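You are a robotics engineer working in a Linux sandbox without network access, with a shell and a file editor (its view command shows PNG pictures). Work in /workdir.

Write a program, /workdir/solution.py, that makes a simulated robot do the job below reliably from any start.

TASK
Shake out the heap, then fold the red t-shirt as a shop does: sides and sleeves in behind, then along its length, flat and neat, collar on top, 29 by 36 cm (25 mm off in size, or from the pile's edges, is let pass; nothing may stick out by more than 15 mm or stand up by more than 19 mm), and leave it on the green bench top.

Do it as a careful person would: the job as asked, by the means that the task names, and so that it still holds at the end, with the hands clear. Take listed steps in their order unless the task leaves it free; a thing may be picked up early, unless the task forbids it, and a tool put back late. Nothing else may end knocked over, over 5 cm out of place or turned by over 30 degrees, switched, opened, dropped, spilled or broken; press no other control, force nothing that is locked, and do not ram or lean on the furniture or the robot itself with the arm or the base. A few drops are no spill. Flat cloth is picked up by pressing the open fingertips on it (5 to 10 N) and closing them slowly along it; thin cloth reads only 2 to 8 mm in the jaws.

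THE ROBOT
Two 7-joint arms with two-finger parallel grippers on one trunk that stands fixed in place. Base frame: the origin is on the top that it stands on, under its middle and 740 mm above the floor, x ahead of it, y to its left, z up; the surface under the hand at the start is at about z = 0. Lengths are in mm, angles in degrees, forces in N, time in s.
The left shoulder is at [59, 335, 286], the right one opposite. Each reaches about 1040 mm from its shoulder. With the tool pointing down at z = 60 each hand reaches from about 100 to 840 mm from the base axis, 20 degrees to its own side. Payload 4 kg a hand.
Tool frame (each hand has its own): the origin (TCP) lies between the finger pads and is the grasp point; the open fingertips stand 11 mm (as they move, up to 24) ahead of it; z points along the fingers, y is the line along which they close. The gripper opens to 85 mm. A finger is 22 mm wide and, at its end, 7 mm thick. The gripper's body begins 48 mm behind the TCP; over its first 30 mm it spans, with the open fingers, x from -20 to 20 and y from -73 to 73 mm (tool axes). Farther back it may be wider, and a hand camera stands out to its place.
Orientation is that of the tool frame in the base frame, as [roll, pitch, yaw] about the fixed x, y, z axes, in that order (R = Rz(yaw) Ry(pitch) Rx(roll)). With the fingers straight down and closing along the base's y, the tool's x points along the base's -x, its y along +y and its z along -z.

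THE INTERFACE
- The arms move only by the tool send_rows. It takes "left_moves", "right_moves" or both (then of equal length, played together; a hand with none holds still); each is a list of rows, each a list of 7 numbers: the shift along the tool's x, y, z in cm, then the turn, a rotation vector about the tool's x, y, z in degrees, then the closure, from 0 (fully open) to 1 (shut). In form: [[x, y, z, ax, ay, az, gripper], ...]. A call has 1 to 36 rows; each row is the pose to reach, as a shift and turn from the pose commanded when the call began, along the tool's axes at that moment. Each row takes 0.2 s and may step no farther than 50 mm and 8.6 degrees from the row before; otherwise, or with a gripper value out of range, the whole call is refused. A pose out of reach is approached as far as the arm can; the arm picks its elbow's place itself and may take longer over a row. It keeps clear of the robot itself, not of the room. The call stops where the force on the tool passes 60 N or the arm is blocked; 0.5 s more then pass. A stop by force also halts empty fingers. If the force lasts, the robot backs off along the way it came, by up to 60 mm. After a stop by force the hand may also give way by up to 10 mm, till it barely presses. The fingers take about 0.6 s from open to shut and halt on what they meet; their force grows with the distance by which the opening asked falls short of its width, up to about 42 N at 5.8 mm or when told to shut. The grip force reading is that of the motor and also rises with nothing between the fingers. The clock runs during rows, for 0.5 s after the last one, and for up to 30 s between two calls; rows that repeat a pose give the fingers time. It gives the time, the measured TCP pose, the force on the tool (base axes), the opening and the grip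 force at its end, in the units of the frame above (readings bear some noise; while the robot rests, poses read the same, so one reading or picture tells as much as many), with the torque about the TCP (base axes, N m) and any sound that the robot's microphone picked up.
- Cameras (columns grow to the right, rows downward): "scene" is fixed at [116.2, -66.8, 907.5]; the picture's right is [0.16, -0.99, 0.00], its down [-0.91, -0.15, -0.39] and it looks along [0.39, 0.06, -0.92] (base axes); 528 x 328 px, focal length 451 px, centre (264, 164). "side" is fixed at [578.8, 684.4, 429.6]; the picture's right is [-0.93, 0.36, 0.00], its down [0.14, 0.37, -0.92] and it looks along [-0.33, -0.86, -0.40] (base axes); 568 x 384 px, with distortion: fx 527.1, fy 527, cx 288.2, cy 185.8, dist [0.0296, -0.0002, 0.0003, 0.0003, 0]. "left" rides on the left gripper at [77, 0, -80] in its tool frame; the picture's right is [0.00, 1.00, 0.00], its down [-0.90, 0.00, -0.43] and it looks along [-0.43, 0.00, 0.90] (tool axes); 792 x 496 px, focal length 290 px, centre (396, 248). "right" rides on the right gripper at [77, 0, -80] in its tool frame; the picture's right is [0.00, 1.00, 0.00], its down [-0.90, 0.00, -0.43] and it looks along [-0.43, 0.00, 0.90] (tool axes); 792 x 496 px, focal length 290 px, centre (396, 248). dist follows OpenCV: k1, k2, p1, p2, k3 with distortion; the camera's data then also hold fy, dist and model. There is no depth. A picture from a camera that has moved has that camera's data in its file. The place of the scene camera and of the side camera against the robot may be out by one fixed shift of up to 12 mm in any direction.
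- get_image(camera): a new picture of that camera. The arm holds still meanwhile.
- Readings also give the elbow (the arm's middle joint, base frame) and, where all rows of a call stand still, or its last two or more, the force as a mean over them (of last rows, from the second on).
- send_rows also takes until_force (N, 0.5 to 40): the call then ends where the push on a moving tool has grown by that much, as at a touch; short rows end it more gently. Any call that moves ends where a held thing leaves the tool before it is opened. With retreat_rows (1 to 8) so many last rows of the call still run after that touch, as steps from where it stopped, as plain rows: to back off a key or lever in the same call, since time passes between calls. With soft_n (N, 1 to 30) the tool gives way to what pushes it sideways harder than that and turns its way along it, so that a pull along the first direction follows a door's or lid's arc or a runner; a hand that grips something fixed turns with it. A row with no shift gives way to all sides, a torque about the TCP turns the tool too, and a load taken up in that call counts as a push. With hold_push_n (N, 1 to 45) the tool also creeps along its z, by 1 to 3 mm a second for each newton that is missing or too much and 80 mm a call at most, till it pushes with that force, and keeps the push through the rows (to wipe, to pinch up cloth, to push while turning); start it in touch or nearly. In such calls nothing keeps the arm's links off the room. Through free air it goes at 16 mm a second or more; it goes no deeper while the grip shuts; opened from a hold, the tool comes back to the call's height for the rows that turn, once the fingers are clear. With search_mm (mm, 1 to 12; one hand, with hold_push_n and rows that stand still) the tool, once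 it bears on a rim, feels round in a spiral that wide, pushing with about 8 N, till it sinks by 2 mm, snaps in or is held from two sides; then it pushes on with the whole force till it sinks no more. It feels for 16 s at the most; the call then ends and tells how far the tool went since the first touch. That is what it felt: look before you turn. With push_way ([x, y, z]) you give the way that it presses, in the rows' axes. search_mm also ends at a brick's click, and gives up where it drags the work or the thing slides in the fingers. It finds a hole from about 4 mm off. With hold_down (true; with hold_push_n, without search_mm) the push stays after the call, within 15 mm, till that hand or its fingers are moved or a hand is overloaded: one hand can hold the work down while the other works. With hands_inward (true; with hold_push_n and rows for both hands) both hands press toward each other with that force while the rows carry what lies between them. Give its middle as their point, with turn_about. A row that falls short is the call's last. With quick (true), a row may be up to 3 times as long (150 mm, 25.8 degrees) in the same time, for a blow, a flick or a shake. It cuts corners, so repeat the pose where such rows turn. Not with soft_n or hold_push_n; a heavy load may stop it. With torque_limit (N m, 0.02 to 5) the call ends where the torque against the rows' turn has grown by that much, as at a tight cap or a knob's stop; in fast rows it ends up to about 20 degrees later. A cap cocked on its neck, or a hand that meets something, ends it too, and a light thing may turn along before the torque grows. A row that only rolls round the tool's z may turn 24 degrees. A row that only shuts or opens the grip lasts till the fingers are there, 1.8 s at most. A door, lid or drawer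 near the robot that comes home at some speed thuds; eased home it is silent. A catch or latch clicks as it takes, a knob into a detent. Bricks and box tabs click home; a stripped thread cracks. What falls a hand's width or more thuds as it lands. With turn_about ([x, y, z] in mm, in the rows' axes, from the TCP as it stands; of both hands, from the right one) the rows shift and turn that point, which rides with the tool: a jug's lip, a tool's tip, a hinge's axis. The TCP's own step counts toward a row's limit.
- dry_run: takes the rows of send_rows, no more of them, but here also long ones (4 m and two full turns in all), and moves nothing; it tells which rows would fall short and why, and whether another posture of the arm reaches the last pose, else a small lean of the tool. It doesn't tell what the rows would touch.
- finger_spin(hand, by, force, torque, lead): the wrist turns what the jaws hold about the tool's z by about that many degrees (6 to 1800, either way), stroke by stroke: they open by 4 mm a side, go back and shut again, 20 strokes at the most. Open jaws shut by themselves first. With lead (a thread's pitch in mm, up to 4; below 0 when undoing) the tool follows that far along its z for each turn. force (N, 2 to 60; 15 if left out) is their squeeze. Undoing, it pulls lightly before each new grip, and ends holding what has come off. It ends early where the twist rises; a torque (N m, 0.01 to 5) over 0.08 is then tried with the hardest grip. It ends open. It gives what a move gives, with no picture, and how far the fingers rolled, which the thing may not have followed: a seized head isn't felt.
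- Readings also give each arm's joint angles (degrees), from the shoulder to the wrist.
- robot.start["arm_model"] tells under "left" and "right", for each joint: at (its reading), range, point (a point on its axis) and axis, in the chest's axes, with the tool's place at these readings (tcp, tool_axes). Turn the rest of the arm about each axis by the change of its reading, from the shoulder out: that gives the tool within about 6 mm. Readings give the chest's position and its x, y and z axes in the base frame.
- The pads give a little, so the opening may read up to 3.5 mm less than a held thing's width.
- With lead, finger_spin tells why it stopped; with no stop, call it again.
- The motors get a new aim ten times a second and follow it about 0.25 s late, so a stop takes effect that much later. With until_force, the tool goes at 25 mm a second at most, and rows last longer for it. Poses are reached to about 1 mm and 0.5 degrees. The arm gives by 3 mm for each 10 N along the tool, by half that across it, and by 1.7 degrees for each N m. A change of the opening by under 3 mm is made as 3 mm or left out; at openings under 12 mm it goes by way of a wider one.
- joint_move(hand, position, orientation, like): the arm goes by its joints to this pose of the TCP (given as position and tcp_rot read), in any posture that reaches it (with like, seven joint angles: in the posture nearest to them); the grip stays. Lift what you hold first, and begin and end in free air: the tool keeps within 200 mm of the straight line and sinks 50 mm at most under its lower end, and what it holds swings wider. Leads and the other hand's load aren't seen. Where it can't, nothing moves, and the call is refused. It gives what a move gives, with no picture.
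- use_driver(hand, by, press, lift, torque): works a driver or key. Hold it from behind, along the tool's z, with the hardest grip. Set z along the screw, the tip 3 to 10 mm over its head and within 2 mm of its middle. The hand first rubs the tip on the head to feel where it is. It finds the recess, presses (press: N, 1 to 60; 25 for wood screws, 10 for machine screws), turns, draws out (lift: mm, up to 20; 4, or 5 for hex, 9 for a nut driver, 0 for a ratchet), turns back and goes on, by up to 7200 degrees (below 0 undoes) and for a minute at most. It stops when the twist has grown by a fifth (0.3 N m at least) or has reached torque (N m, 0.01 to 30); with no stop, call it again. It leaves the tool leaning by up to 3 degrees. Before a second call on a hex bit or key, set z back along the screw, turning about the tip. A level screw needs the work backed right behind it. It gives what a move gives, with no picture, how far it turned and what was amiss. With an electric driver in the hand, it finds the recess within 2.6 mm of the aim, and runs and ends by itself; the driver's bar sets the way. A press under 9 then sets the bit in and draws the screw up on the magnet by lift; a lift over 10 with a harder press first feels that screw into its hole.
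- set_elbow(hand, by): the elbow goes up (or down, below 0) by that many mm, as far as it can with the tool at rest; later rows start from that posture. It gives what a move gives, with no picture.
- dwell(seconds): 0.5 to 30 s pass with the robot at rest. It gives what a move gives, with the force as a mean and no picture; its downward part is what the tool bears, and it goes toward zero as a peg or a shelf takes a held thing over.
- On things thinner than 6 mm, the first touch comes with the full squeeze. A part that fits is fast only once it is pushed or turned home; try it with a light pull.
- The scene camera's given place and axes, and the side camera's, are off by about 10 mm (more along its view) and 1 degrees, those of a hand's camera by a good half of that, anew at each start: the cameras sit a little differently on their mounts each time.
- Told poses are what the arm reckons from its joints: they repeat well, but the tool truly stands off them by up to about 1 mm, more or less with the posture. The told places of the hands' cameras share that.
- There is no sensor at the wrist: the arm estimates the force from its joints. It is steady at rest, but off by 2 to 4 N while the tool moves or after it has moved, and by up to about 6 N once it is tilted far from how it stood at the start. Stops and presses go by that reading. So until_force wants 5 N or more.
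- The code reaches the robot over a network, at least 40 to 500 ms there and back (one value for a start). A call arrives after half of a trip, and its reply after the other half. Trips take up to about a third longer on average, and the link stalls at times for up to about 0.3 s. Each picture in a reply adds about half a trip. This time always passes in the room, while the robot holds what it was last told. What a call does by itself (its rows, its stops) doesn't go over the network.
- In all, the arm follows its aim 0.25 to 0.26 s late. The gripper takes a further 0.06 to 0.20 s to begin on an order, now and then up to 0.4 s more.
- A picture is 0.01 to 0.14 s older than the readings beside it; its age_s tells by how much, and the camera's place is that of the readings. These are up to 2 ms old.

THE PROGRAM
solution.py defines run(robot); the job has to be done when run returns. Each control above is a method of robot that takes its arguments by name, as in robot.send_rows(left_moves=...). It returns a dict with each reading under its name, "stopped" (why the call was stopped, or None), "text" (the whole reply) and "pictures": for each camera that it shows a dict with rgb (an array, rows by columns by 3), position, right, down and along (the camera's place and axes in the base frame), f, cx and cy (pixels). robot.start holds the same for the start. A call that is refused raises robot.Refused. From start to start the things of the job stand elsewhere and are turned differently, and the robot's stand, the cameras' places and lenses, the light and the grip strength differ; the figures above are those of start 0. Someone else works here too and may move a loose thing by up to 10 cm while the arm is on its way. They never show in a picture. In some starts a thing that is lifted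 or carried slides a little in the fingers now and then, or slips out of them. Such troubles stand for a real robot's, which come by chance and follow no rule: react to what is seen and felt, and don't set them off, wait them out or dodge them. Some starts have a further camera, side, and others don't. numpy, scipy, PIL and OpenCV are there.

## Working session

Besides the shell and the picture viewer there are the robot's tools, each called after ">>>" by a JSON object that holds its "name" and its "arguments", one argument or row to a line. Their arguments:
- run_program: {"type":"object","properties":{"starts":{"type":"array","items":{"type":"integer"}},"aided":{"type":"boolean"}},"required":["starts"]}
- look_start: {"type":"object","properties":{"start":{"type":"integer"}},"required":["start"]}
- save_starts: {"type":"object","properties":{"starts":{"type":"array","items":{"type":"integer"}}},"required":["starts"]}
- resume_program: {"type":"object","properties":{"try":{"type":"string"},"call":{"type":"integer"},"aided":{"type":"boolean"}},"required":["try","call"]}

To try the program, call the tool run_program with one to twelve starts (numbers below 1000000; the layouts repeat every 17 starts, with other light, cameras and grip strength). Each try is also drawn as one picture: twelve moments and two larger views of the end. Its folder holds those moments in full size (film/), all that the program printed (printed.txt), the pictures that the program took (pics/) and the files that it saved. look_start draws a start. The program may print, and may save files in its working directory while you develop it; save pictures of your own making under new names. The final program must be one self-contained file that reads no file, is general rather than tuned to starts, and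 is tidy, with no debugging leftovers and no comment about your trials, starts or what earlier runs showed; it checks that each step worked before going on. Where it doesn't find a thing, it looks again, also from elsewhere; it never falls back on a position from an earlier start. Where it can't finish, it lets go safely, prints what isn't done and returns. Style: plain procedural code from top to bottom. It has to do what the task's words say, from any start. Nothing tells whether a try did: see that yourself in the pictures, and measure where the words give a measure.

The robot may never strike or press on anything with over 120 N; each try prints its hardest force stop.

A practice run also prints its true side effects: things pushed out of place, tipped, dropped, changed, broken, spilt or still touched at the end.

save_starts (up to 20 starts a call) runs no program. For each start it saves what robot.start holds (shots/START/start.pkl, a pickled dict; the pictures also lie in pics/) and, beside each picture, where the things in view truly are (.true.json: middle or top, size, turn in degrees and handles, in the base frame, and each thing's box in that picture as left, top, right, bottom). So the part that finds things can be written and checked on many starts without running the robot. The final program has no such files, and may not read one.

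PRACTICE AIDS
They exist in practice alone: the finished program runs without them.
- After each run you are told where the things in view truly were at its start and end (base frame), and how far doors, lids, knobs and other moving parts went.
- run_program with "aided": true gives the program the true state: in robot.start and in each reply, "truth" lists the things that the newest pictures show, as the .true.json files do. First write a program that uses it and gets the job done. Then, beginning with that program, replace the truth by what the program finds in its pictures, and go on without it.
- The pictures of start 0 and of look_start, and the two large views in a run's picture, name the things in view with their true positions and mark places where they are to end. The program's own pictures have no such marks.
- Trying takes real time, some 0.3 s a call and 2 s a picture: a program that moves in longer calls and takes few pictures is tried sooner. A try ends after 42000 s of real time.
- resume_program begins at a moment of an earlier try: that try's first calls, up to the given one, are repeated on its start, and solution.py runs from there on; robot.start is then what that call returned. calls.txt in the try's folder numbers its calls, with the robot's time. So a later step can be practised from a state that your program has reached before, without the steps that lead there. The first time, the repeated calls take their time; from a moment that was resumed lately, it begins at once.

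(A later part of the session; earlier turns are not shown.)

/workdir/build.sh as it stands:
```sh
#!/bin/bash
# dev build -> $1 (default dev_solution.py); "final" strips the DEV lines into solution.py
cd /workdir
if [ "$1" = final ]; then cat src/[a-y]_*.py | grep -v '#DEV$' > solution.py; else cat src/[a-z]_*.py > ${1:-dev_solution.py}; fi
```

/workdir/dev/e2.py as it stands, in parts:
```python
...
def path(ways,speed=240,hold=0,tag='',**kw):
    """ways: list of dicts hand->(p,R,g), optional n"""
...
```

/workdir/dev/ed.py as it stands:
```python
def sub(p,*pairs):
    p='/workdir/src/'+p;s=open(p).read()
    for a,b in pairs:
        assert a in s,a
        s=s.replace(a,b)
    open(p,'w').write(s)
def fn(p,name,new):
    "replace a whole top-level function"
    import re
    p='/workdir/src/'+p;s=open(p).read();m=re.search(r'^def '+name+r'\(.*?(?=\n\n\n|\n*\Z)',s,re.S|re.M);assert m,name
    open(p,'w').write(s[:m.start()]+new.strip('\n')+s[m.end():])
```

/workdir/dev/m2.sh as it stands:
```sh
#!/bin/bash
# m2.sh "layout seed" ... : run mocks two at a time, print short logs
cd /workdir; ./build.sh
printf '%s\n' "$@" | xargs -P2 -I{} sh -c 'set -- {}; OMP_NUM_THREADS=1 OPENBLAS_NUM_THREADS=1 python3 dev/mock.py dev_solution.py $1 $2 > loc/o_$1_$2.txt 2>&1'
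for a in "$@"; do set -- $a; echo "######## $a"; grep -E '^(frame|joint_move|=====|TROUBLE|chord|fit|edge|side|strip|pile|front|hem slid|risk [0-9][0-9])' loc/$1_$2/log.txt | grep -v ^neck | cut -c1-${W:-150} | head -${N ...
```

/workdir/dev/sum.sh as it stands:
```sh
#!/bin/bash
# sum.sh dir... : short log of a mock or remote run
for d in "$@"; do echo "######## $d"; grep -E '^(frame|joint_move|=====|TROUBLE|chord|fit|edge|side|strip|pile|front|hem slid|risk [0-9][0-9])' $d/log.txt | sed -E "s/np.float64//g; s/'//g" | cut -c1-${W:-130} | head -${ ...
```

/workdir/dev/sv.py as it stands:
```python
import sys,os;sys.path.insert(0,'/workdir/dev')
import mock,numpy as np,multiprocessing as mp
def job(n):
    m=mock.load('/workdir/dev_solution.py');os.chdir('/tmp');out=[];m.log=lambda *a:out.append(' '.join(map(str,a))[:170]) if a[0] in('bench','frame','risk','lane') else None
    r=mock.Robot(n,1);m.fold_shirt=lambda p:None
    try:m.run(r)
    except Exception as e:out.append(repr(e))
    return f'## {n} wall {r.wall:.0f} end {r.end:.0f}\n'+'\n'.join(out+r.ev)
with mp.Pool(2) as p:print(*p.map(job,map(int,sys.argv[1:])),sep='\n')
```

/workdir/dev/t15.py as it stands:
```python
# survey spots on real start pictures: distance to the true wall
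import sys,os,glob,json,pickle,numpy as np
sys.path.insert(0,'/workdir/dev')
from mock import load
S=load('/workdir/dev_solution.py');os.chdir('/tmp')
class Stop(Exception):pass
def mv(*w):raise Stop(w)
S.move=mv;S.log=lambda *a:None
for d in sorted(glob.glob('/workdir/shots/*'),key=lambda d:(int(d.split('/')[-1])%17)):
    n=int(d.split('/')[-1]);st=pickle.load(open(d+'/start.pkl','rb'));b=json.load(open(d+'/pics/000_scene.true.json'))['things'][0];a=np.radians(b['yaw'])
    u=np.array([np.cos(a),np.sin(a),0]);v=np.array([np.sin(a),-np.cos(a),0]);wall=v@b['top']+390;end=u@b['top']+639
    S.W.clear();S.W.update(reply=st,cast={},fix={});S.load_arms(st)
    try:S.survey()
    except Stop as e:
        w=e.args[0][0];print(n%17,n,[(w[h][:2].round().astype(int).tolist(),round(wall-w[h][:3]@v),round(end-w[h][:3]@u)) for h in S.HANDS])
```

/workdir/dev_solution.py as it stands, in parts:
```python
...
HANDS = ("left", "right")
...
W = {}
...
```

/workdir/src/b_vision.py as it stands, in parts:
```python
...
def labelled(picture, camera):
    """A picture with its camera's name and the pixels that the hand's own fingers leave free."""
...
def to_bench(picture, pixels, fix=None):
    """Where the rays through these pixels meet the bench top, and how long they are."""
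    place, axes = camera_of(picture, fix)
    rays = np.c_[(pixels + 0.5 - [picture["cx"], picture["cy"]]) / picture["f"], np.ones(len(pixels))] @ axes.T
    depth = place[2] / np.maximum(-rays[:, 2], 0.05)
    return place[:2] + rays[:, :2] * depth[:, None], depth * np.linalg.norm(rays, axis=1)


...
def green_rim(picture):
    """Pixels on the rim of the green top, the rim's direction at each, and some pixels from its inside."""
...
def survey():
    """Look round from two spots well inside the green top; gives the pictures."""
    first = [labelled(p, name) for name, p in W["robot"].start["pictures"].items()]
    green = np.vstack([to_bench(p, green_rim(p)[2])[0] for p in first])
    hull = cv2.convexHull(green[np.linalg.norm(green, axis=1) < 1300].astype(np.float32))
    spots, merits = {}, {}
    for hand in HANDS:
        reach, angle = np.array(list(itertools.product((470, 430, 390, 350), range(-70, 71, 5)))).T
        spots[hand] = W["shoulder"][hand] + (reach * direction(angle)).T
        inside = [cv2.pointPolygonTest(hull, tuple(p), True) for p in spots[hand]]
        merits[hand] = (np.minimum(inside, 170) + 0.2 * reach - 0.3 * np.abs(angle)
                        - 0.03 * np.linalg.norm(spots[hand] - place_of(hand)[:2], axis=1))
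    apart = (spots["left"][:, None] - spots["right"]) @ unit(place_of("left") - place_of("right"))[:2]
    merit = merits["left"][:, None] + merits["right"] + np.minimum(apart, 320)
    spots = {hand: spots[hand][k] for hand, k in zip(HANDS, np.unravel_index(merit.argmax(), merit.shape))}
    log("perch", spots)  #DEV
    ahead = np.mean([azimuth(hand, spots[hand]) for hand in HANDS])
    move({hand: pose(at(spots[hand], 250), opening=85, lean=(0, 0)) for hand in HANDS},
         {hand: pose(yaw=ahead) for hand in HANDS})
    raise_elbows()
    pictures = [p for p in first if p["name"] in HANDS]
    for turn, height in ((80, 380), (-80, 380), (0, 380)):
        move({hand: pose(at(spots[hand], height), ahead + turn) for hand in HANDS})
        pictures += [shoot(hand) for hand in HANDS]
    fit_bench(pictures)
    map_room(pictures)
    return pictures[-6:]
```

```bash
cd /workdir && python - <<'EOF'
import sys; sys.path.insert(0,'dev')
from ed import *
sub('b_vision.py',('''    first = [labelled(p, name) for name, p in W["robot"].start["pictures"].items()]
    green = np.vstack([to_bench(p, green_rim(p)[2])[0] for p in first])
''','''    pictures = [labelled(W["reply"]["pictures"][hand], hand) for hand in HANDS]
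    green = np.vstack([to_bench(p, green_rim(p)[2])[0] for p in pictures] + list(W["shoulder"].values()))
'''),('''    pictures = [p for p in first if p["name"] in HANDS]
''',''))
EOF
./build.sh; OMP_NUM_THREADS=1 python dev/t15.py
```

```text
0 0 [([523, 248], 215, 192), ([530, -330], 208, 770)]
1 137 [([528, 289], 269, 161), ([392, 2], 162, 460)]
1 120 [([490, 330], 325, 160), ([392, 2], 162, 460)]
1 1 [([490, 330], 325, 160), ([392, 2], 162, 460)]
2 2 [([523, 248], 215, 192), ([530, -330], 208, 770)]
3 3 [([405, 391], 133, 149), ([362, 30], 176, 510)]
3 156 [([405, 391], 133, 149), ([362, 30], 176, 510)]
3 105 [([405, 391], 133, 149), ([362, 30], 176, 510)]
3 139 [([405, 391], 133, 149), ([362, 30], 176, 510)]Traceback (most recent call last):
  File "/workdir/dev/t15.py", line 10, in <module>
    n=int(d.split('/')[-1]);st=pickle.load(open(d+'/start.pkl','rb'));b=json.load(open(d+'/pics/000_scene.true.json'))['things'][0];a=np.radians(b['yaw'])
                                                                                                                                                 ~^^^^^^^
KeyError: 'yaw'
```

```bash
cd /workdir && sed -i "s#b=json.load(open(d+'/pics/000_scene.true.json'))\['things'\]\[0\]#b=json.load(open(f'/workdir/shots/{n%17}/pics/000_scene.true.json'))['things'][0]#" dev/t15.py && python - <<'EOF'
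import sys; sys.path.insert(0,'dev')
from ed import *
sub('b_vision.py',('(470, 430, 390, 350)','range(310, 471, 20)'),
('''np.minimum(inside, 170) + 0.2 * reach''','''2 * np.minimum(inside, 165) + 0.2 * reach'''))
EOF
./build.sh; OMP_NUM_THREADS=1 python dev/t15.py
```

```text
0 0 [([523, 248], 215, 192), ([530, -330], 208, 770)]
1 137 [([528, 289], 269, 161), ([378, -12], 162, 480)]
1 120 [([490, 330], 325, 160), ([392, 2], 162, 460)]
1 1 [([490, 330], 325, 160), ([392, 2], 162, 460)]
2 2 [([523, 248], 215, 192), ([530, -330], 208, 770)]
3 3 [([369, 357], 169, 183), ([362, 30], 176, 510)]
3 156 [([369, 357], 169, 183), ([362, 30], 176, 510)]
3 105 [([369, 357], 169, 183), ([362, 30], 176, 510)]
3 139 [([369, 357], 169, 183), ([362, 30], 176, 510)]
3 122 [([369, 357], 169, 183), ([362, 30], 176, 510)]
4 106 [([469, 294], 364, 150), ([420, -28], 171, 412)]
4 123 [([449, 296], 380, 163), ([420, -28], 171, 413)]
4 4 [([503, 252], 310, 156), ([389, -54], 174, 453)]
4 140 [([449, 296], 380, 163), ([420, -28], 171, 413)]
5 5 [([528, 289], 210, 201), ([530, -330], 208, 820)]
6 6 [([514, 209], 174, 181), ([523, -248], 165, 638)]
7 126 [([502, 169], 303, 165), ([381, -145], 166, 473)]
7 109 [([502, 169], 303, 165), ([380, -145], 166, 473)]
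7 7 [([502, 169], 303, 165), ([380, -145], 166, 473)]
7 143 [([475, 219], 356, 149), ([398, -135], 161, 454)]
8 8 [([503, 252], 310, 156), ([374, -66], 176, 472)]
8 110 [([469, 294], 364, 150), ([405, -41], 173, 432)]
8 127 [([429, 298], 395, 176), ([420, -28], 171, 413)]
9 9 [([514, 208], 224, 182), ([530, -330], 208, 720)]
10 10 [([514, 209], 174, 181), ([510, -330], 178, 720)]
11 11 [([523, 249], 215, 191), ([530, -330], 208, 770)]
12 12 [([530, 330], 208, 510), ([502, -169], 236, 1009)]
13 132 [([475, 219], 163, 221), ([475, -219], 163, 659)]
13 13 [([468, 140], 170, 300), ([475, -219], 163, 659)]
13 149 [([464, 259], 174, 181), ([467, -95], 171, 535)]
13 115 [([475, 219], 163, 221), ([475, -219], 163, 659)]
14 14 [([483, 176], 221, 174), ([279, -111], 162, 521)]
14 150 [([502, 169], 203, 166), ([279, -111], 162, 521)]
14 116 [([501, 169], 203, 166), ([279, -111], 162, 521)]
14 133 [([456, 224], 274, 160), ([322, -68], 162, 461)]
15 15 [([514, 208], 174, 182), ([510, -330], 178, 720)]
16 16 [([514, 208], 174, 232), ([514, -209], 174, 649)]
```

```bash
cd /workdir && (HUNG=2 N=14 timeout 500 dev/m2.sh "3 1" "14 1"); OMP_NUM_THREADS=1 timeout 200 python dev/sv.py 1 4 7 13 2>&1 | grep -v '^lane' | cut -c1-140
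```

```text
######## 3 1
frame 1 {'cost': 220, 'origin': [100, 164], 'angle': -6, 'extent': 388} [380, 420]
frame -1 {'cost': 205, 'origin': [100, 152], 'angle': -6, 'extent': 428} [380, 440]
frame 0 {'cost': 133, 'origin': [135, 128], 'angle': 6, 'extent': 370} [410, 330]
frame 0 {'cost': 101, 'origin': [95, 164], 'angle': -6, 'extent': 412} [375, 450]
===== {'folds': 0, 'hangs': 0, 'stuck': 0} 24.8
fit [(1187, np.float64(1.0), [-6, 188, -217]), (692, np.float64(0.7), [197, 112, 451]), (335, np.float64(0.46), [59, 439, 37])]
edge [25, 25] bow 7 share 1.0
front -0.01
===== {'folds': 1, 'hangs': 0, 'stuck': 0} 48.2
strip [672, 271] [13, 3] [3, 2] widths [264, 269, 274, 272, 271, 275, 272, 269, 262]
hem slid [0, -1]
hem slid [0, 4]
risk 24 strain 0.0 arms -6 row/balls [3, 12, 12] at [131, 166, 6, -8, 26, 0, 0] [371, 143, 6, -6, 26, 0, 0]
===== {'folds': 2, 'hangs': 0, 'stuck': 0} 84.4
Not done: the folded shirt is not as neat as asked.
70.9 HIT arms -2
clock 85 awake 30 compute 37.8 real 75
######## 14 1
frame 1 {'cost': 202, 'origin': [120, 224], 'angle': -3, 'extent': 457} [480, 385]
frame -1 {'cost': 424, 'origin': [100, 296], 'angle': -51, 'extent': 523} [515, 580]
frame 0 {'cost': 85, 'origin': [135, 248], 'angle': -18, 'extent': 425} [505, 345]
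frame 0 {'cost': 73, 'origin': [105, 212], 'angle': -12, 'extent': 430} [510, 350]
===== {'folds': 0, 'hangs': 0, 'stuck': 0} 26.1
fit [(1330, np.float64(1.0), [177, 267, 573]), (727, np.float64(0.7), [331, 84, -68]), (337, np.float64(0.46), [113, 476, 282])]
edge [23, 20] bow 6 share 1.0
front -0.005
===== {'folds': 1, 'hangs': 0, 'stuck': 0} 41.7
strip [669, 273] [9, 5] [2, 2] widths [270, 274, 275, 271, 271, 272, 269, 270, 266]
hem slid [6, 6]
hem slid [10, 10]
hem slid [12, 12]
hem slid [12, 12]
The shirt is shaken out and folded.
clock 79 awake 34 compute 126.7 real 171
The shirt is shaken out and folded.
The shirt is shaken out and folded.
The shirt is shaken out and folded.
The shirt is shaken out and folded.
## 1 wall 438 end 739
bench [-44.97, -341.71, 437.2, -466.69, 738.09, -1.76, 2.33, -4.6, 0.44, 0.04, -0.1, 2.53, -3.8, 0.15, 0.34, 0.36, -0.35] [980, 3904, 0, 186
frame 1 {'cost': 165, 'origin': [130, 248], 'angle': 0, 'extent': 510} [560, 400]
frame -1 {'cost': 146, 'origin': [120, 236], 'angle': -3, 'extent': 403} [435, 395]
frame 0 {'cost': 79, 'origin': [135, 248], 'angle': -18, 'extent': 425} [505, 345]
frame 0 {'cost': 49, 'origin': [215, 356], 'angle': -15, 'extent': 465} [545, 385]
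## 4 wall 488 end 690
bench [-45.01, -292.26, 486.44, -520.4, 688.51, 1.2, -1.61, -4.26, 0.08, -0.6, 0.01, -0.82, 0.8, -1.06, -0.12, -0.35, -0.15] [1194, 4202, 0,
frame 1 {'cost': 91, 'origin': [115, 164], 'angle': -15, 'extent': 510} [560, 400]
frame -1 {'cost': 117, 'origin': [115, 164], 'angle': -15, 'extent': 408} [440, 400]
frame 0 {'cost': 62, 'origin': [150, 236], 'angle': -21, 'extent': 470} [550, 390]
frame 0 {'cost': 40, 'origin': [125, 200], 'angle': -18, 'extent': 472} [550, 395]
## 7 wall 538 end 640
bench [-45.02, -241.41, 536.47, -608.11, 637.86, -4.98, 4.3, 4.51, -0.45, -0.33, 0.27, -1.72, -4.6, -3.46, 0.36, -0.47, -0.29] [880, 3522, 0
frame 1 {'cost': 45, 'origin': [140, 152], 'angle': -18, 'extent': 530} [590, 430]
frame -1 {'cost': 92, 'origin': [135, 116], 'angle': -27, 'extent': 433} [465, 425]
frame 0 {'cost': 34, 'origin': [150, 176], 'angle': -27, 'extent': 492} [560, 425]
frame 0 {'cost': 22, 'origin': [175, 200], 'angle': -21, 'extent': 492} [565, 420]
## 13 wall 638 end 440
bench [0.02, -141.34, 636.51, -838.34, 438.25, 0.66, 1.2, -4.28, 0.16, 0.38, 0.49, -2.46, -2.94, 1.86, -0.14, 0.45, 0.42] [925, 4725, 293, 7
frame 1 {'cost': 45, 'origin': [135, -160], 'angle': 15, 'extent': 513} [565, 410]
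frame -1 {'cost': 82, 'origin': [120, 80], 'angle': -24, 'extent': 510} [400, 560]
frame 0 {'cost': 24, 'origin': [115, -256], 'angle': 0, 'extent': 463} [490, 490]
frame 0 {'cost': 18, 'origin': [115, -208], 'angle': 0, 'extent': 463} [490, 490]
```

```bash
cd /workdir && ./build.sh solution.py && cp -r src dev/src_wave4 && python -c "import ast;ast.parse(open('solution.py').read())" && tail -3 solution.py | cut -c1-100
```

```text
    for name, back, out, z in (("edge", 300, 26, 6), ("inner", 295, -40, 8), ("shoulder", 5, -22, 14
        with contextlib.suppress(Trouble):  #DEV
            log("pat", name); move(*[{h: pose(at(c, height), lean=(0, 0)) for h, c in zip(spots, np.
```

>>> {"name": "run_program", "arguments": {
  "starts": [105,116,106,115,40,34],
  "aided": true
}}

```text
start 105: the program ran to its end; ended at 372 s after 154 calls; force stops 0; side effects: none; picture: runs/016_start105/film.png
truly, at the start (base frame, mm): green bench top top [148.0, -99.0, 0.0], turned 90.0 degrees; red t-shirt middle [340.0, 359.0, 44.0], its own corners (two of the hem, then the upper outer ends) [[434.0, 354.0, 5.0], [326.0, 342.0, 2.0], [438.0, 475.0, 12.0], [399.0, 290.0, 1.0]], the middle of its top edge [235.0, 408.0, 4.0], 12% lying open; twine spool middle [388.0, 675.0, 39.0], turned 90.0 degrees
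truly, at the end (base frame, mm): green bench top top [148.0, -99.0, 0.0], turned 90.0 degrees; red t-shirt middle [283.0, 317.0, 14.0], its own corners (two of the hem, then the upper outer ends) [[228.0, 487.0, 7.0], [415.0, 466.0, 15.0], [329.0, 325.0, 17.0], [247.0, 299.0, 12.0]], the middle of its top edge [292.0, 488.0, 6.0], 28% lying open
truly, parts that move: brown carton right top flap turns from 90 (shut) to 0 (open) degrees: -0 at the start, -0 to -0 on the way, -0 at the end
Not done: the folded shirt is not as neat as asked.

start 116: the program ran to its end; ended at 375 s after 124 calls; force stops 0; side effects: none; picture: runs/016_start116/film.png
truly, at the start (base frame, mm): green bench top top [35.0, -33.0, 0.0], turned 45.0 degrees; red t-shirt middle [456.0, 146.0, 44.0], its own corners (two of the hem, then the upper outer ends) [[537.0, 98.0, 5.0], [436.0, 137.0, 2.0], [596.0, 204.0, 12.0], [477.0, 58.0, 1.0]], the middle of its top edge [385.0, 237.0, 4.0], 12% lying open
truly, at the end (base frame, mm): green bench top top [35.0, -33.0, 0.0], turned 45.0 degrees; red t-shirt middle [215.0, 130.0, 6.0], its own corners (two of the hem, then the upper outer ends) [[203.0, 575.0, 7.0], [470.0, 233.0, 9.0], [127.0, -185.0, 16.0], [452.0, 149.0, 1.0]], the middle of its top edge [193.0, -123.0, 2.0], 53% lying open
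truly, parts that move: brown carton right bottom flap turns from 90 (shut) to 0 (open) degrees: -0 at the start, -0 to -0 on the way, -0 at the end; brown carton right wall turns from 90 (shut) to 0 (open) degrees: 2 at the start, 2 to 2 on the way, 2 at the end; brown carton back bottom flap turns from 90 (shut) to 0 (open) degrees: 0 at the start, 0 to 0 on the way, 0 at the end; brown carton back wall turns from 90 (shut) to 0 (open) degrees: 178 at the start, 178 to 178 on the way, 178 at the end; brown carton right top flap turns from 90 (shut) to 0 (open) degrees: -0 at the start, -0 to -0 on the way, -0 at the end; brown carton back top flap turns from 90 (shut) to 0 (open) degrees: 0 at the start, 0 to 0 on the way, 0 at the end
Not done: the shirt is not folded.

start 106: the program ran to its end; ended at 342 s after 125 calls; force stops 0; side effects: none; picture: runs/016_start106/film.png
truly, at the start (base frame, mm): green bench top top [105.0, -33.0, 0.0], turned 45.0 degrees; red t-shirt middle [469.0, 238.0, 44.0], its own corners (two of the hem, then the upper outer ends) [[535.0, 170.0, 5.0], [448.0, 234.0, 2.0], [620.0, 256.0, 12.0], [465.0, 146.0, 1.0]], the middle of its top edge [425.0, 344.0, 4.0], 12% lying open; red tape gun middle [584.0, 574.0, 29.0], turned -35.0 degrees
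truly, at the end (base frame, mm): green bench top top [105.0, -33.0, 0.0], turned 45.0 degrees; red t-shirt middle [289.0, 88.0, 5.0], its own corners (two of the hem, then the upper outer ends) [[246.0, 461.0, 8.0], [548.0, 394.0, 2.0], [323.0, -84.0, 2.0], [208.0, -105.0, 10.0]], the middle of its top edge [207.0, -194.0, 2.0], 73% lying open; blue shorts middle [-160.0, -477.0, 33.0], its own corners (two of the hem, then the upper outer ends) [[-135.0, -517.0, 1.0], [-50.0, -419.0, 1.0], [-125.0, -346.0, 6.0], [-247.0, -432.0, 2.0]], the middle of its top edge [-121.0, -409.0, 1.0], 18% lying open; red tape gun middle [584.0, 574.0, 29.0], turned -35.0 degrees
truly, parts that move: brown carton right bottom flap turns from 90 (shut) to 0 (open) degrees: -0 at the start, -0 to -0 on the way, -0 at the end; brown carton back bottom flap turns from 90 (shut) to 0 (open) degrees: 0 at the start, 0 to 0 on the way, 0 at the end; brown carton back wall turns from 90 (shut) to 0 (open) degrees: 178 at the start, 178 to 178 on the way, 178 at the end; brown carton right top flap turns from 90 (shut) to 0 (open) degrees: -0 at the start, -0 to -0 on the way, -0 at the end; brown carton right wall turns from 90 (shut) to 0 (open) degrees: 2 at the start, 2 to 2 on the way, 2 at the end; brown carton back top flap turns from 90 (shut) to 0 (open) degrees: 0 at the start, 0 to 0 on the way, 0 at the end
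Not done: the shirt is not folded.

start 115: the program ran to its end; ended at 347 s after 130 calls; force stops 0; side effects: shore tee is still touched; picture: runs/016_start115/film.png
truly, at the start (base frame, mm): green bench top top [248.0, -199.0, 0.0], turned 90.0 degrees; red t-shirt middle [425.0, 228.0, 44.0], its own corners (two of the hem, then the upper outer ends) [[519.0, 241.0, 5.0], [416.0, 208.0, 2.0], [499.0, 361.0, 12.0], [497.0, 172.0, 1.0]], the middle of its top edge [313.0, 254.0, 4.0], 12% lying open; twine spool middle [488.0, 575.0, 39.0], turned 90.0 degrees
truly, at the end (base frame, mm): green bench top top [248.0, -199.0, 0.0], turned 90.0 degrees; red t-shirt middle [291.0, -50.0, 4.0], its own corners (two of the hem, then the upper outer ends) [[244.0, 387.0, 8.0], [624.0, 165.0, 2.0], [430.0, -333.0, 1.0], [214.0, -165.0, 9.0]], the middle of its top edge [124.0, -307.0, 2.0], 82% lying open; red tape gun middle [157.0, 569.0, 29.0], turned 10.0 degrees; twine spool middle [488.0, 575.0, 39.0], turned 90.0 degrees
Not done: the shirt is not folded.

start 40: the program ran to its end; ended at 266 s after 124 calls; force stops 0; side effects: none; picture: runs/016_start40/film.png
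truly, at the start (base frame, mm): green bench top top [298.0, -249.0, 0.0], turned 90.0 degrees; red t-shirt middle [499.0, 243.0, 44.0], its own corners (two of the hem, then the upper outer ends) [[593.0, 252.0, 5.0], [489.0, 223.0, 2.0], [579.0, 372.0, 12.0], [568.0, 183.0, 1.0]], the middle of its top edge [388.0, 274.0, 4.0], 12% lying open
truly, at the end (base frame, mm): green bench top top [298.0, -249.0, 0.0], turned 90.0 degrees; red t-shirt middle [363.0, -298.0, 12.0], its own corners (two of the hem, then the upper outer ends) [[434.0, -434.0, 9.0], [346.0, -463.0, 6.0], [423.0, -368.0, 15.0], [338.0, -250.0, 11.0]], the middle of its top edge [423.0, -461.0, 15.0], 27% lying open
truly, parts that move: brown carton right top flap turns from 90 (shut) to 0 (open) degrees: -0 at the start, -0 to -0 on the way, -0 at the end; brown carton back top flap turns from 90 (shut) to 0 (open) degrees: 0 at the start, 0 to 0 on the way, 0 at the end; brown carton right wall turns from 90 (shut) to 0 (open) degrees: 2 at the start, 2 to 2 on the way, 2 at the end
The shirt is shaken out and folded.

start 34: the program ran to its end; ended at 370 s after 146 calls; force stops 0; side effects: none; picture: runs/016_start34/film.png
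truly, at the start (base frame, mm): green bench top top [348.0, -199.0, 0.0], turned 90.0 degrees; red t-shirt middle [428.0, 259.0, 44.0], its own corners (two of the hem, then the upper outer ends) [[520.0, 236.0, 5.0], [411.0, 245.0, 2.0], [548.0, 353.0, 12.0], [472.0, 179.0, 1.0]], the middle of its top edge [335.0, 327.0, 4.0], 12% lying open
truly, at the end (base frame, mm): green bench top top [348.0, -199.0, 0.0], turned 90.0 degrees; red t-shirt middle [356.0, -333.0, 11.0], its own corners (two of the hem, then the upper outer ends) [[449.0, -469.0, 12.0], [317.0, -473.0, 10.0], [407.0, -400.0, 15.0], [331.0, -336.0, 5.0]], the middle of its top edge [384.0, -498.0, 2.0], 29% lying open
truly, parts that move: brown carton right top flap turns from 90 (shut) to 0 (open) degrees: -0 at the start, -0 to -0 on the way, -0 at the end
The shirt is shaken out and folded.
```

```bash
cd /workdir; N=70 W=150 dev/sum.sh runs/016_start40 runs/016_start34 runs/016_start105 | grep -v '^frame 0'
```

```text
######## runs/016_start40
frame 1 {cost: 10, origin: [165, -160], angle: 15, extent: 530} [590, 435]
frame -1 {cost: 64, origin: [130, -148], angle: 0, extent: 490} [530, 530]
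===== {folds: 0, hangs: 0, stuck: 0} 18.2
chord 657 2.3
===== {folds: 0, hangs: 0, stuck: 0} 115.6
fit [(1433, (1.0), [140, 414, 87]), (223, (0.4), [76, 429, -230]), (200, (0.38), [48, 377, -350])]
edge [-251, 399] bow 77 share 1.0
front -0.017
side 1 1.0 0.0 turn -165
side -1 1.0 0.0 turn 46
===== {folds: 0, hangs: 2, stuck: 0} 161.7
fit [(1384, (0.97), [197, 206, 267]), (797, (0.68), [350, 252, -395]), (388, (0.46), [130, 504, 72])]
edge [-2, -35] bow 3 share 0.97
front 0.064
side 1 0.0 0.6 turn 166
side -1 1.0 1.0 turn -2
===== {folds: 0, hangs: 3, stuck: 0} 197.3
fit [(1497, (1.0), [195, 230, 220]), (730, (0.65), [348, 243, -442]), (362, (0.46), [133, 506, 1])]
edge [-5, 1] bow 9 share 1.0
front -0.041
===== {folds: 1, hangs: 3, stuck: 0} 217.2
strip [691, 286] [18, 6] [9, 3] widths [288, 277, 276, 275, 275, 283, 288, 283, 275]
hem slid [4, -1]
hem slid [7, -3]
hem slid [6, 14]
hem slid [2, -15]
hem slid [2, 8]
===== {folds: 2, hangs: 3, stuck: 0} 265.3
pile [337, 293] [4, 3] [5, 2] widths [293, 294, 290, 281]
######## runs/016_start34
frame 1 {cost: 6, origin: [175, -184], angle: 9, extent: 530} [590, 495]
frame -1 {cost: 24, origin: [190, 104], angle: -30, extent: 530} [435, 590]
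===== {folds: 0, hangs: 0, stuck: 0} 20.1
chord 342 4.3
chord 598 3.9
===== {folds: 0, hangs: 0, stuck: 0} 143.7
fit [(457, (0.61), [12, 187, -282]), (446, (0.65), [157, 234, 236]), (416, (0.61), [75, 393, -109])]
chord 626 2.0
===== {folds: 0, hangs: 0, stuck: 0} 207.2
fit [(1174, (1.0), [195, 183, 264]), (820, (0.77), [349, 204, -403]), (440, (0.52), [131, 471, 49])]
edge [187, -51] bow 12 share 1.0
front 0.001
side 1 0.0 0.72 turn 157
side -1 1.0 1.0 turn -6
===== {folds: 0, hangs: 1, stuck: 0} 241.7
fit [(1452, (0.98), [186, 304, 193]), (826, (0.7), [339, 215, -469]), (397, (0.48), [123, 543, -65])]
edge [-23, 1] bow 10 share 0.98
front 0.045
side 1 0.0 0.0 turn 142
side -1 1.0 1.0 turn 2
===== {folds: 0, hangs: 2, stuck: 0} 275.6
fit [(1467, (1.0), [188, 281, 192]), (757, (0.67), [342, 222, -473]), (345, (0.45), [125, 535, -61])]
edge [-6, 2] bow 7 share 1.0
front -0.029
===== {folds: 1, hangs: 2, stuck: 0} 299.6
strip [686, 286] [15, 8] [9, 2] widths [292, 284, 279, 279, 283, 283, 283, 280, 276]
hem slid [2, -14]
hem slid [2, 6]
===== {folds: 2, hangs: 2, stuck: 0} 367.5
pile [352, 304] [2, 2] [14, 1] widths [305, 303, 304, 302]
######## runs/016_start105
frame 1 {cost: 209, origin: [105, 152], angle: -3, extent: 396} [390, 420]
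frame -1 {cost: 205, origin: [115, 152], angle: -3, extent: 400} [380, 410]
===== {folds: 0, hangs: 0, stuck: 0} 18.2
chord 505 6.5
chord 516 2.4
chord 524 7.2
===== {folds: 0, hangs: 0, stuck: 0} 180.1
fit [(608, (0.71), [344, 35, -182]), (536, (0.63), [189, 75, 496]), (252, (0.42), [59, 357, 31])]
edge [145, 55] bow 14 share 0.71
front 0.001
side 1 1.0 0.89 turn 17
side -1 0.0 0.0 turn -177
===== {folds: 0, hangs: 2, stuck: 0} 216.5
fit [(860, (0.9), [352, 169, -205]), (721, (0.8), [191, 139, 478]), (374, (0.48), [51, 402, 39])]
edge [66, 9] bow 5 share 0.9
front -0.041
side 1 0.7 1.0 turn 3
side -1 0.0 0.0 turn 179
===== {folds: 0, hangs: 3, stuck: 0} 250.6
fit [(970, (0.99), [-2, 241, -213]), (505, (0.51), [66, 482, 57]), (554, (0.66), [202, 118, 447])]
edge [38, 44] bow 32 share 0.99
front 0.026
side 1 0.95 1.0 turn -1
side -1 0.0 0.0 turn 180
joint_move left [415, 347, 450, -93, 85, 0, 0] [-3, 4, -1, 73, 0, 99, 96] 292.1
===== {folds: 0, hangs: 4, stuck: 0} 293.4
fit [(983, (1.0), [-1, 249, -215]), (544, (0.52), [68, 492, 68]), (539, (0.7), [172, 297, 478])]
edge [6, 27] bow 5 share 1.0
front -0.041
===== {folds: 1, hangs: 4, stuck: 0} 314.9
strip [688, 293] [16, 3] [9, 8] widths [269, 274, 280, 288, 291, 292, 295, 289, 281]
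hem slid [10, -2]
hem slid [5, 17]
hem slid [6, 7]
hem slid [4, 0]
risk 11 strain 0.0 left room 7 row 6 at [183, 525, 25, -176, 42, -10, 3]
risk 18 strain 0.0 arms 0 row/balls [4, 12, 12] at [140, 196, 6, -168, 26, 0, 0] [390, 175, 6, 182, 26, 0, 0]
===== {folds: 2, hangs: 4, stuck: 0} 370.9
pile [333, 306] [1, 8] [8, 2] widths [303, 309, 311, 292]
```

View /workdir/runs/016_start40/film.png

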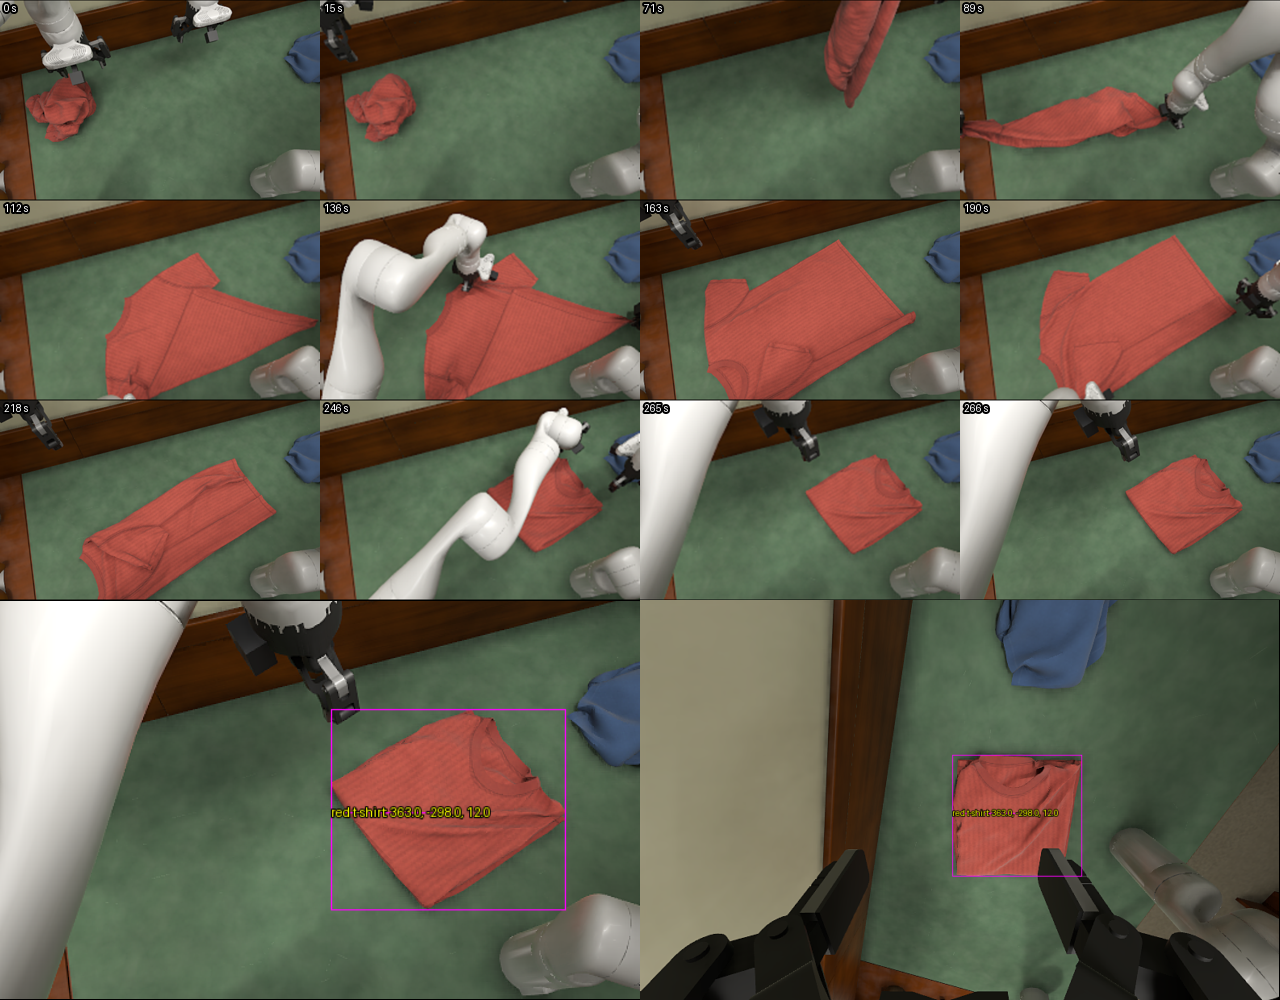

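```bash
cd /workdir && N=70 W=150 dev/sum.sh runs/016_start116 runs/016_start106 runs/016_start115 | grep -v '^frame 0'; for s in 40 34 105; do echo "## $s"; awk '/^strip/{f=1} f' runs/016_start$s/log.txt | grep -E '^(#|hem|pat|    T |    l|    r|    TS)' | sed -E 's/ real [0-9]+//; s/ q \[.*//' | cut -c1-330 > /tmp/f3_$s.txt; done; cat /tmp/f3_40.txt
```

```text
######## runs/016_start116
frame 1 {cost: 187, origin: [120, 224], angle: -3, extent: 460} [485, 390]
frame -1 {cost: 357, origin: [110, 284], angle: -48, extent: 503} [520, 550]
===== {folds: 0, hangs: 0, stuck: 0} 19.9
chord 594 4.4
chord 624 3.2
===== {folds: 0, hangs: 0, stuck: 0} 154.2
fit [(1447, (1.0), [40, 391, -41]), (259, (0.42), [107, 400, 306]), (230, (0.4), [132, 356, 401])]
edge [-308, 445] bow 46 share 1.0
front -0.035
side 1 1.0 0.0 turn -81
side -1 1.0 0.0 turn 160
chord 625 3.2
risk 17 strain 6.6 left room 13 row 11 at [479, 588, 249, 82, 0, 4, -4]; right joint 7 0 row 9 at [350, -223, 291, -96, 0, -7, -8]; right room 12 row 
===== {folds: 0, hangs: 0, stuck: 0} 219.1
fit [(1408, (1.0), [125, 447, 404]), (313, (0.45), [60, 378, 88]), (160, (0.37), [32, 302, -9])]
edge [-197, 359] bow 38 share 1.0
front -0.018
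side 1 1.0 0.0 turn 156
side -1 1.0 0.44 turn 49
risk 14 strain 34.8 right joint 4 0 row 0 at [43, -110, 65, 75, 42, 7, 12]; right room 3 row 8 at [43, -110, 0, 75, 0, 7, 12]
TROUBLE stopped in row 6 (right hand): the arm was blocked (upper arm on something outside); the commanded pose is now the measured one
===== {folds: 0, hangs: 0, stuck: 0.5} 266.9
fit [(368, (0.48), [129, 318, 419]), (48, (0.31), [24, 161, 63]), (175, (0.36), [293, 247, 13])]
chord 512 4.4
chord 564 4.8
risk 12 strain 1.8 right joint 4 0 row 21 at [54, -131, 7, 65, 0, 6, 2]; right room 7 row 25 at [44, -129, 8, 65, 38, 6, 2]
######## runs/016_start106
frame 1 {cost: 82, origin: [120, 164], angle: -15, extent: 510} [560, 400]
frame -1 {cost: 109, origin: [115, 176], angle: -12, extent: 418} [450, 410]
===== {folds: 0, hangs: 0, stuck: 0} 21.0
chord 348 8.1
chord 519 5.2
chord 641 3.6
risk 13 strain 2.7 right joint 4 0 row 23 at [22, -140, 7, 46, 0, 7, -3]; right room 7 row 27 at [12, -136, 8, 46, 38, 7, -3]
===== {folds: 0, hangs: 0, stuck: 0} 175.0
fit [(1411, (1.0), [29, 348, -122]), (243, (0.42), [93, 422, 194]), (171, (0.36), [121, 397, 323])]
edge [-309, 412] bow 76 share 1.0
front 0.013
side 1 1.0 0.0 turn -31
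side -1 1.0 0.0 turn 164
===== {folds: 0, hangs: 2, stuck: 0} 214.5
fit [(963, (0.95), [346, 182, -260]), (491, (0.51), [53, 469, -43]), (648, (0.78), [163, 375, 417])]
edge [-5, -27] bow 5 share 0.95
front -0.039
side 1 0.96 1.0 turn 3
side -1 0.0 0.6 turn 176
===== {folds: 0, hangs: 3, stuck: 0} 245.2
fit [(944, (0.95), [-10, 199, -208]), (222, (0.37), [65, 504, 49]), (517, (0.67), [164, 360, 465])]
edge [-9, 14] bow 10 share 0.95
front 0.039
side 1 0.75 0.98 turn -1
side -1 0.0 0.0 turn 177
===== {folds: 0, hangs: 4, stuck: 0} 281.4
fit [(907, (0.94), [-9, 216, -215]), (399, (0.44), [81, 530, 87]), (482, (0.71), [261, -148, 284])]
edge [-29, 9] bow 9 share 0.94
front -0.031
side 1 0.98 1.0 turn -1
side -1 0.0 0.0 turn 177
===== {folds: 0, hangs: 5, stuck: 0} 311.9
fit [(939, (0.95), [-12, 196, -210]), (410, (0.46), [56, 481, 11]), (311, (0.41), [86, 529, 109])]
edge [-9, -3] bow 7 share 0.95
front 0.054
side 1 0.72 1.0 turn 0
side -1 0.0 0.0 turn 177
######## runs/016_start115
frame 1 {cost: 38, origin: [135, -160], angle: 15, extent: 517} [570, 415]
frame -1 {cost: 65, origin: [110, 80], angle: -21, extent: 527} [425, 585]
===== {folds: 0, hangs: 0, stuck: 0} 17.3
chord 354 6.4
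chord 552 3.6
===== {folds: 0, hangs: 0, stuck: 0} 144.2
fit [(494, (0.57), [29, 205, -492]), (433, (0.54), [165, 144, 102]), (218, (0.43), [97, 340, -175])]
edge [110, 350] bow 48 share 0.57
front -0.029
side 1 1.0 0.0 turn -46
side -1 0.0 0.0 turn -174
risk 158 strain 4.2 left short 78 row 18 at [382, 359, 94, -115, 0, -13, -31] q [-76, 25, -47, 145, 61, -4, 84]; left joint 4 0 row 16 at [426, 342, 1
TROUBLE the way is not free
===== {folds: 0, hangs: 0, stuck: 0.5} 193.5
fit [(587, (0.63), [245, 366, 185]), (359, (0.49), [292, 371, -148]), (307, (0.63), [85, 1031, -43])]
front -0.091
side 1 0.58 0.0 turn 124
side -1 0.0 0.0 turn -16
TROUBLE no side of the shirt lies open
===== {folds: 0, hangs: 0, stuck: 1.5} 203.1
fit [(560, (0.61), [245, 365, 186]), (328, (0.48), [294, 376, -149]), (292, (0.62), [85, 1031, -41])]
front -0.073
side 1 0.6 0.0 turn 123
side -1 0.0 0.0 turn -3
TROUBLE no side of the shirt lies open
===== {folds: 0, hangs: 0, stuck: 2.5} 213.9
chord 610 4.4
chord 605 3.6
===== {folds: 0, hangs: 0, stuck: 0} 312.2
fit [(553, (0.54), [43, 355, -466]), (270, (0.43), [124, 363, -23]), (358, (0.46), [170, 168, 104])]
edge [-63, 361] bow 46 share 0.54
front 0.04
side 1 1.0 0.0 turn -57
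side -1 0.78 0.0 turn -173
## 40
## 34
## 105
#reach:963 rows 16 clock 222.6 dt 7.9 miss 3  
    l [318, 220, 110, 16, 42, -1, 0] F [1.9, -2.0, 0.1] w 42.2
    r [119, 149, 110, 16, 42, 0, 0] F [-1.4, 0.1, 1.4] w 42.2
    T [[425, -416, 10], [337, -444, 7], [299, 119, 5], [219, 33, 16]] [241, 203, 2] 0.53 37.0
#pinch:997 rows 12 clock 226.9 dt 4.3 miss 4  
    l [323, 204, 18, 16, 0, -1, 0] F [1.0, -1.0, 0.1] w 2.7
    r [123, 133, 18, 16, 0, 0, 0] F [-1.4, -0.8, 0.1] w 3.0
    T [[425, -416, 10], [337, -444, 7], [299, 120, 5], [220, 34, 16]] [250, 184, 21] 0.51 37.0
#fold_length:1344 rows 15 clock 231.4 dt 4.5 miss 2  
    l [477, -353, 88, 16, 0, 0, 0] F [0.0, -2.4, -0.6] w 2.7
    r [271, -402, 88, 16, 0, 0, 0] F [-0.3, 0.0, 0.4] w 3.0
    T [[430, -419, 10], [337, -448, 7], [417, -337, 13], [331, -223, 11]] [403, -364, 90] 0.27 106.0
hem slid [4, -1]
#fold_length:1350 rows 4 clock 233.7 dt 2.3 miss 2  
    l [488, -390, 21, 16, 0, 0, 0] F [1.1, -1.7, -2.3] w 2.7
    r [284, -444, 21, 16, 0, 0, 0] F [-2.1, -0.8, 1.5] w 3.4
    T [[433, -427, 10], [341, -456, 9], [422, -348, 10], [335, -239, 11]] [414, -404, 23] 0.27 50.0
hem slid [7, -3]
#fold_length:1350 rows 7 clock 236.5 dt 2.8 miss 3  
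    l [487, -387, 21, 16, 0, 0, 0] F [1.5, -2.7, -1.0] w 2.7
    r [286, -451, 21, 16, 0, 0, 0] F [-0.6, 0.4, 2.8] w 3.4
    T [[435, -429, 10], [344, -460, 8], [422, -354, 13], [335, -241, 11]] [414, -404, 23] 0.27 49.0
hem slid [6, 14]
#fold_length:1350 rows 7 clock 239.4 dt 2.9 miss 3  
    l [491, -401, 21, 16, 0, 0, 0] F [-0.4, -1.8, -0.8] w 2.7
    r [287, -457, 21, 16, 0, 0, 0] F [-1.6, -0.4, 2.5] w 3.4
    T [[436, -431, 9], [345, -461, 7], [424, -364, 14], [338, -248, 11]] [418, -415, 23] 0.27 48.0
hem slid [2, -15]
#fold_length:1350 rows 8 clock 242.3 dt 2.9 miss 2  
    l [487, -386, 21, 16, 0, 0, 0] F [1.6, -2.2, -0.5] w 2.7
    r [288, -459, 21, 16, 0, 0, 0] F [-0.7, 0.1, 3.6] w 3.4
    T [[437, -432, 10], [345, -463, 7], [423, -368, 16], [338, -249, 11]] [415, -406, 23] 0.27 46.0
hem slid [2, 8]
#fold_length:1352 rows 9 clock 246.2 dt 3.9 miss 2  
    l [506, -451, 110, 16, 42, 0, 0] F [1.1, -3.7, -2.2] w 42.6
    r [305, -519, 110, 16, 42, 0, 0] F [0.0, -1.2, -0.2] w 42.2
    T [[434, -433, 9], [346, -463, 6], [423, -368, 16], [338, -250, 11]] [422, -461, 16] 0.27 46.0
    TS {'name': 'red t-shirt', 'centre': [363.0, -299.0, 13.0], 'corners': [[192.0, -208.0, 27.0], [266.0, -494.0, 14.0], [531.0, -421.0, 2.0], [457.0, -118.0, 15.0]], 'top_z': 46.0, 'own_corners': [[434.0, -433.0, 9.0], [346.0, -463.0, 6.0], [423.0, -368.0, 16.0], [338.0, -250.0, 11.0]], 'lies_open': 0.27, 'neck': [422.0, -461.
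#fold_length:1356 rows 13 clock 250.8 dt 4.6 miss 3  
    l [425, -131, 110, 16, 26, 0, 0] F [0.5, -2.1, 0.0] w 25.1
    r [201, -205, 110, 16, 26, 0, 0] F [-0.5, -0.5, 0.9] w 25.5
    T [[434, -433, 9], [346, -463, 6], [423, -369, 15], [338, -250, 11]] [422, -461, 16] 0.27 46.0
    TS {'name': 'red t-shirt', 'centre': [363.0, -299.0, 12.0], 'corners': [[190.0, -202.0, 7.0], [266.0, -494.0, 14.0], [531.0, -421.0, 2.0], [453.0, -114.0, 12.0]], 'top_z': 46.0, 'own_corners': [[434.0, -433.0, 9.0], [346.0, -463.0, 6.0], [423.0, -369.0, 15.0], [338.0, -250.0, 11.0]], 'lies_open': 0.27, 'neck': [422.0, -461.0
pat edge
#pats:1499 rows 5 clock 252.9 dt 2.1 miss 3  
    l [437, -122, 75, 16, 26, 0, 0] F [1.7, -1.5, -2.2] w 25.1
    r [186, -205, 75, 16, 26, 0, 0] F [-0.2, 0.9, 0.9] w 25.5
    T [[434, -433, 9], [346, -463, 6], [423, -369, 15], [338, -250, 11]] [422, -461, 16] 0.27 46.0
pat inner
#pats:1499 rows 7 clock 255.4 dt 2.5 miss 3  
    l [375, -145, 75, 12, 26, -9, 12] F [0.7, -1.8, -1.1] w 25.1
    r [251, -191, 75, 11, 26, 3, -3] F [-0.4, -0.9, 0.1] w 25.5
    T [[434, -433, 9], [346, -463, 6], [423, -369, 15], [338, -250, 11]] [422, -461, 16] 0.27 46.0
pat shoulder
#pats:1499 rows 11 clock 259.4 dt 4.0 miss 3  
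    l [474, -419, 75, 12, 26, 0, 0] F [2.0, -1.9, -1.6] w 25.1
    r [315, -474, 75, 11, 26, 0, 0] F [-0.5, -1.5, 1.9] w 25.5
    T [[434, -434, 9], [346, -463, 6], [423, -368, 15], [338, -250, 11]] [423, -461, 15] 0.27 44.0
#travel:896 rows 14 clock 263.9 dt 4.5 miss 1  
    l [388, -64, 450, -75, 85, 0, 0] F [1.5, -1.1, -0.3] w 84.7
    r [497, -470, 450, -75, 85, 0, 0] F [-1.8, 0.2, 0.1] w 85.1
    T [[434, -434, 9], [346, -463, 6], [423, -368, 15], [338, -250, 11]] [423, -461, 15] 0.27 44.0
    TS {'name': 'red t-shirt', 'centre': [363.0, -298.0, 12.0], 'corners': [[190.0, -202.0, 4.0], [266.0, -494.0, 14.0], [531.0, -421.0, 2.0], [453.0, -113.0, 22.0]], 'top_z': 44.0, 'own_corners': [[434.0, -434.0, 9.0], [346.0, -463.0, 6.0], [423.0, -368.0, 15.0], [338.0, -250.0, 11.0]], 'lies_open': 0.27, 'neck': [423.0, -461.0
```

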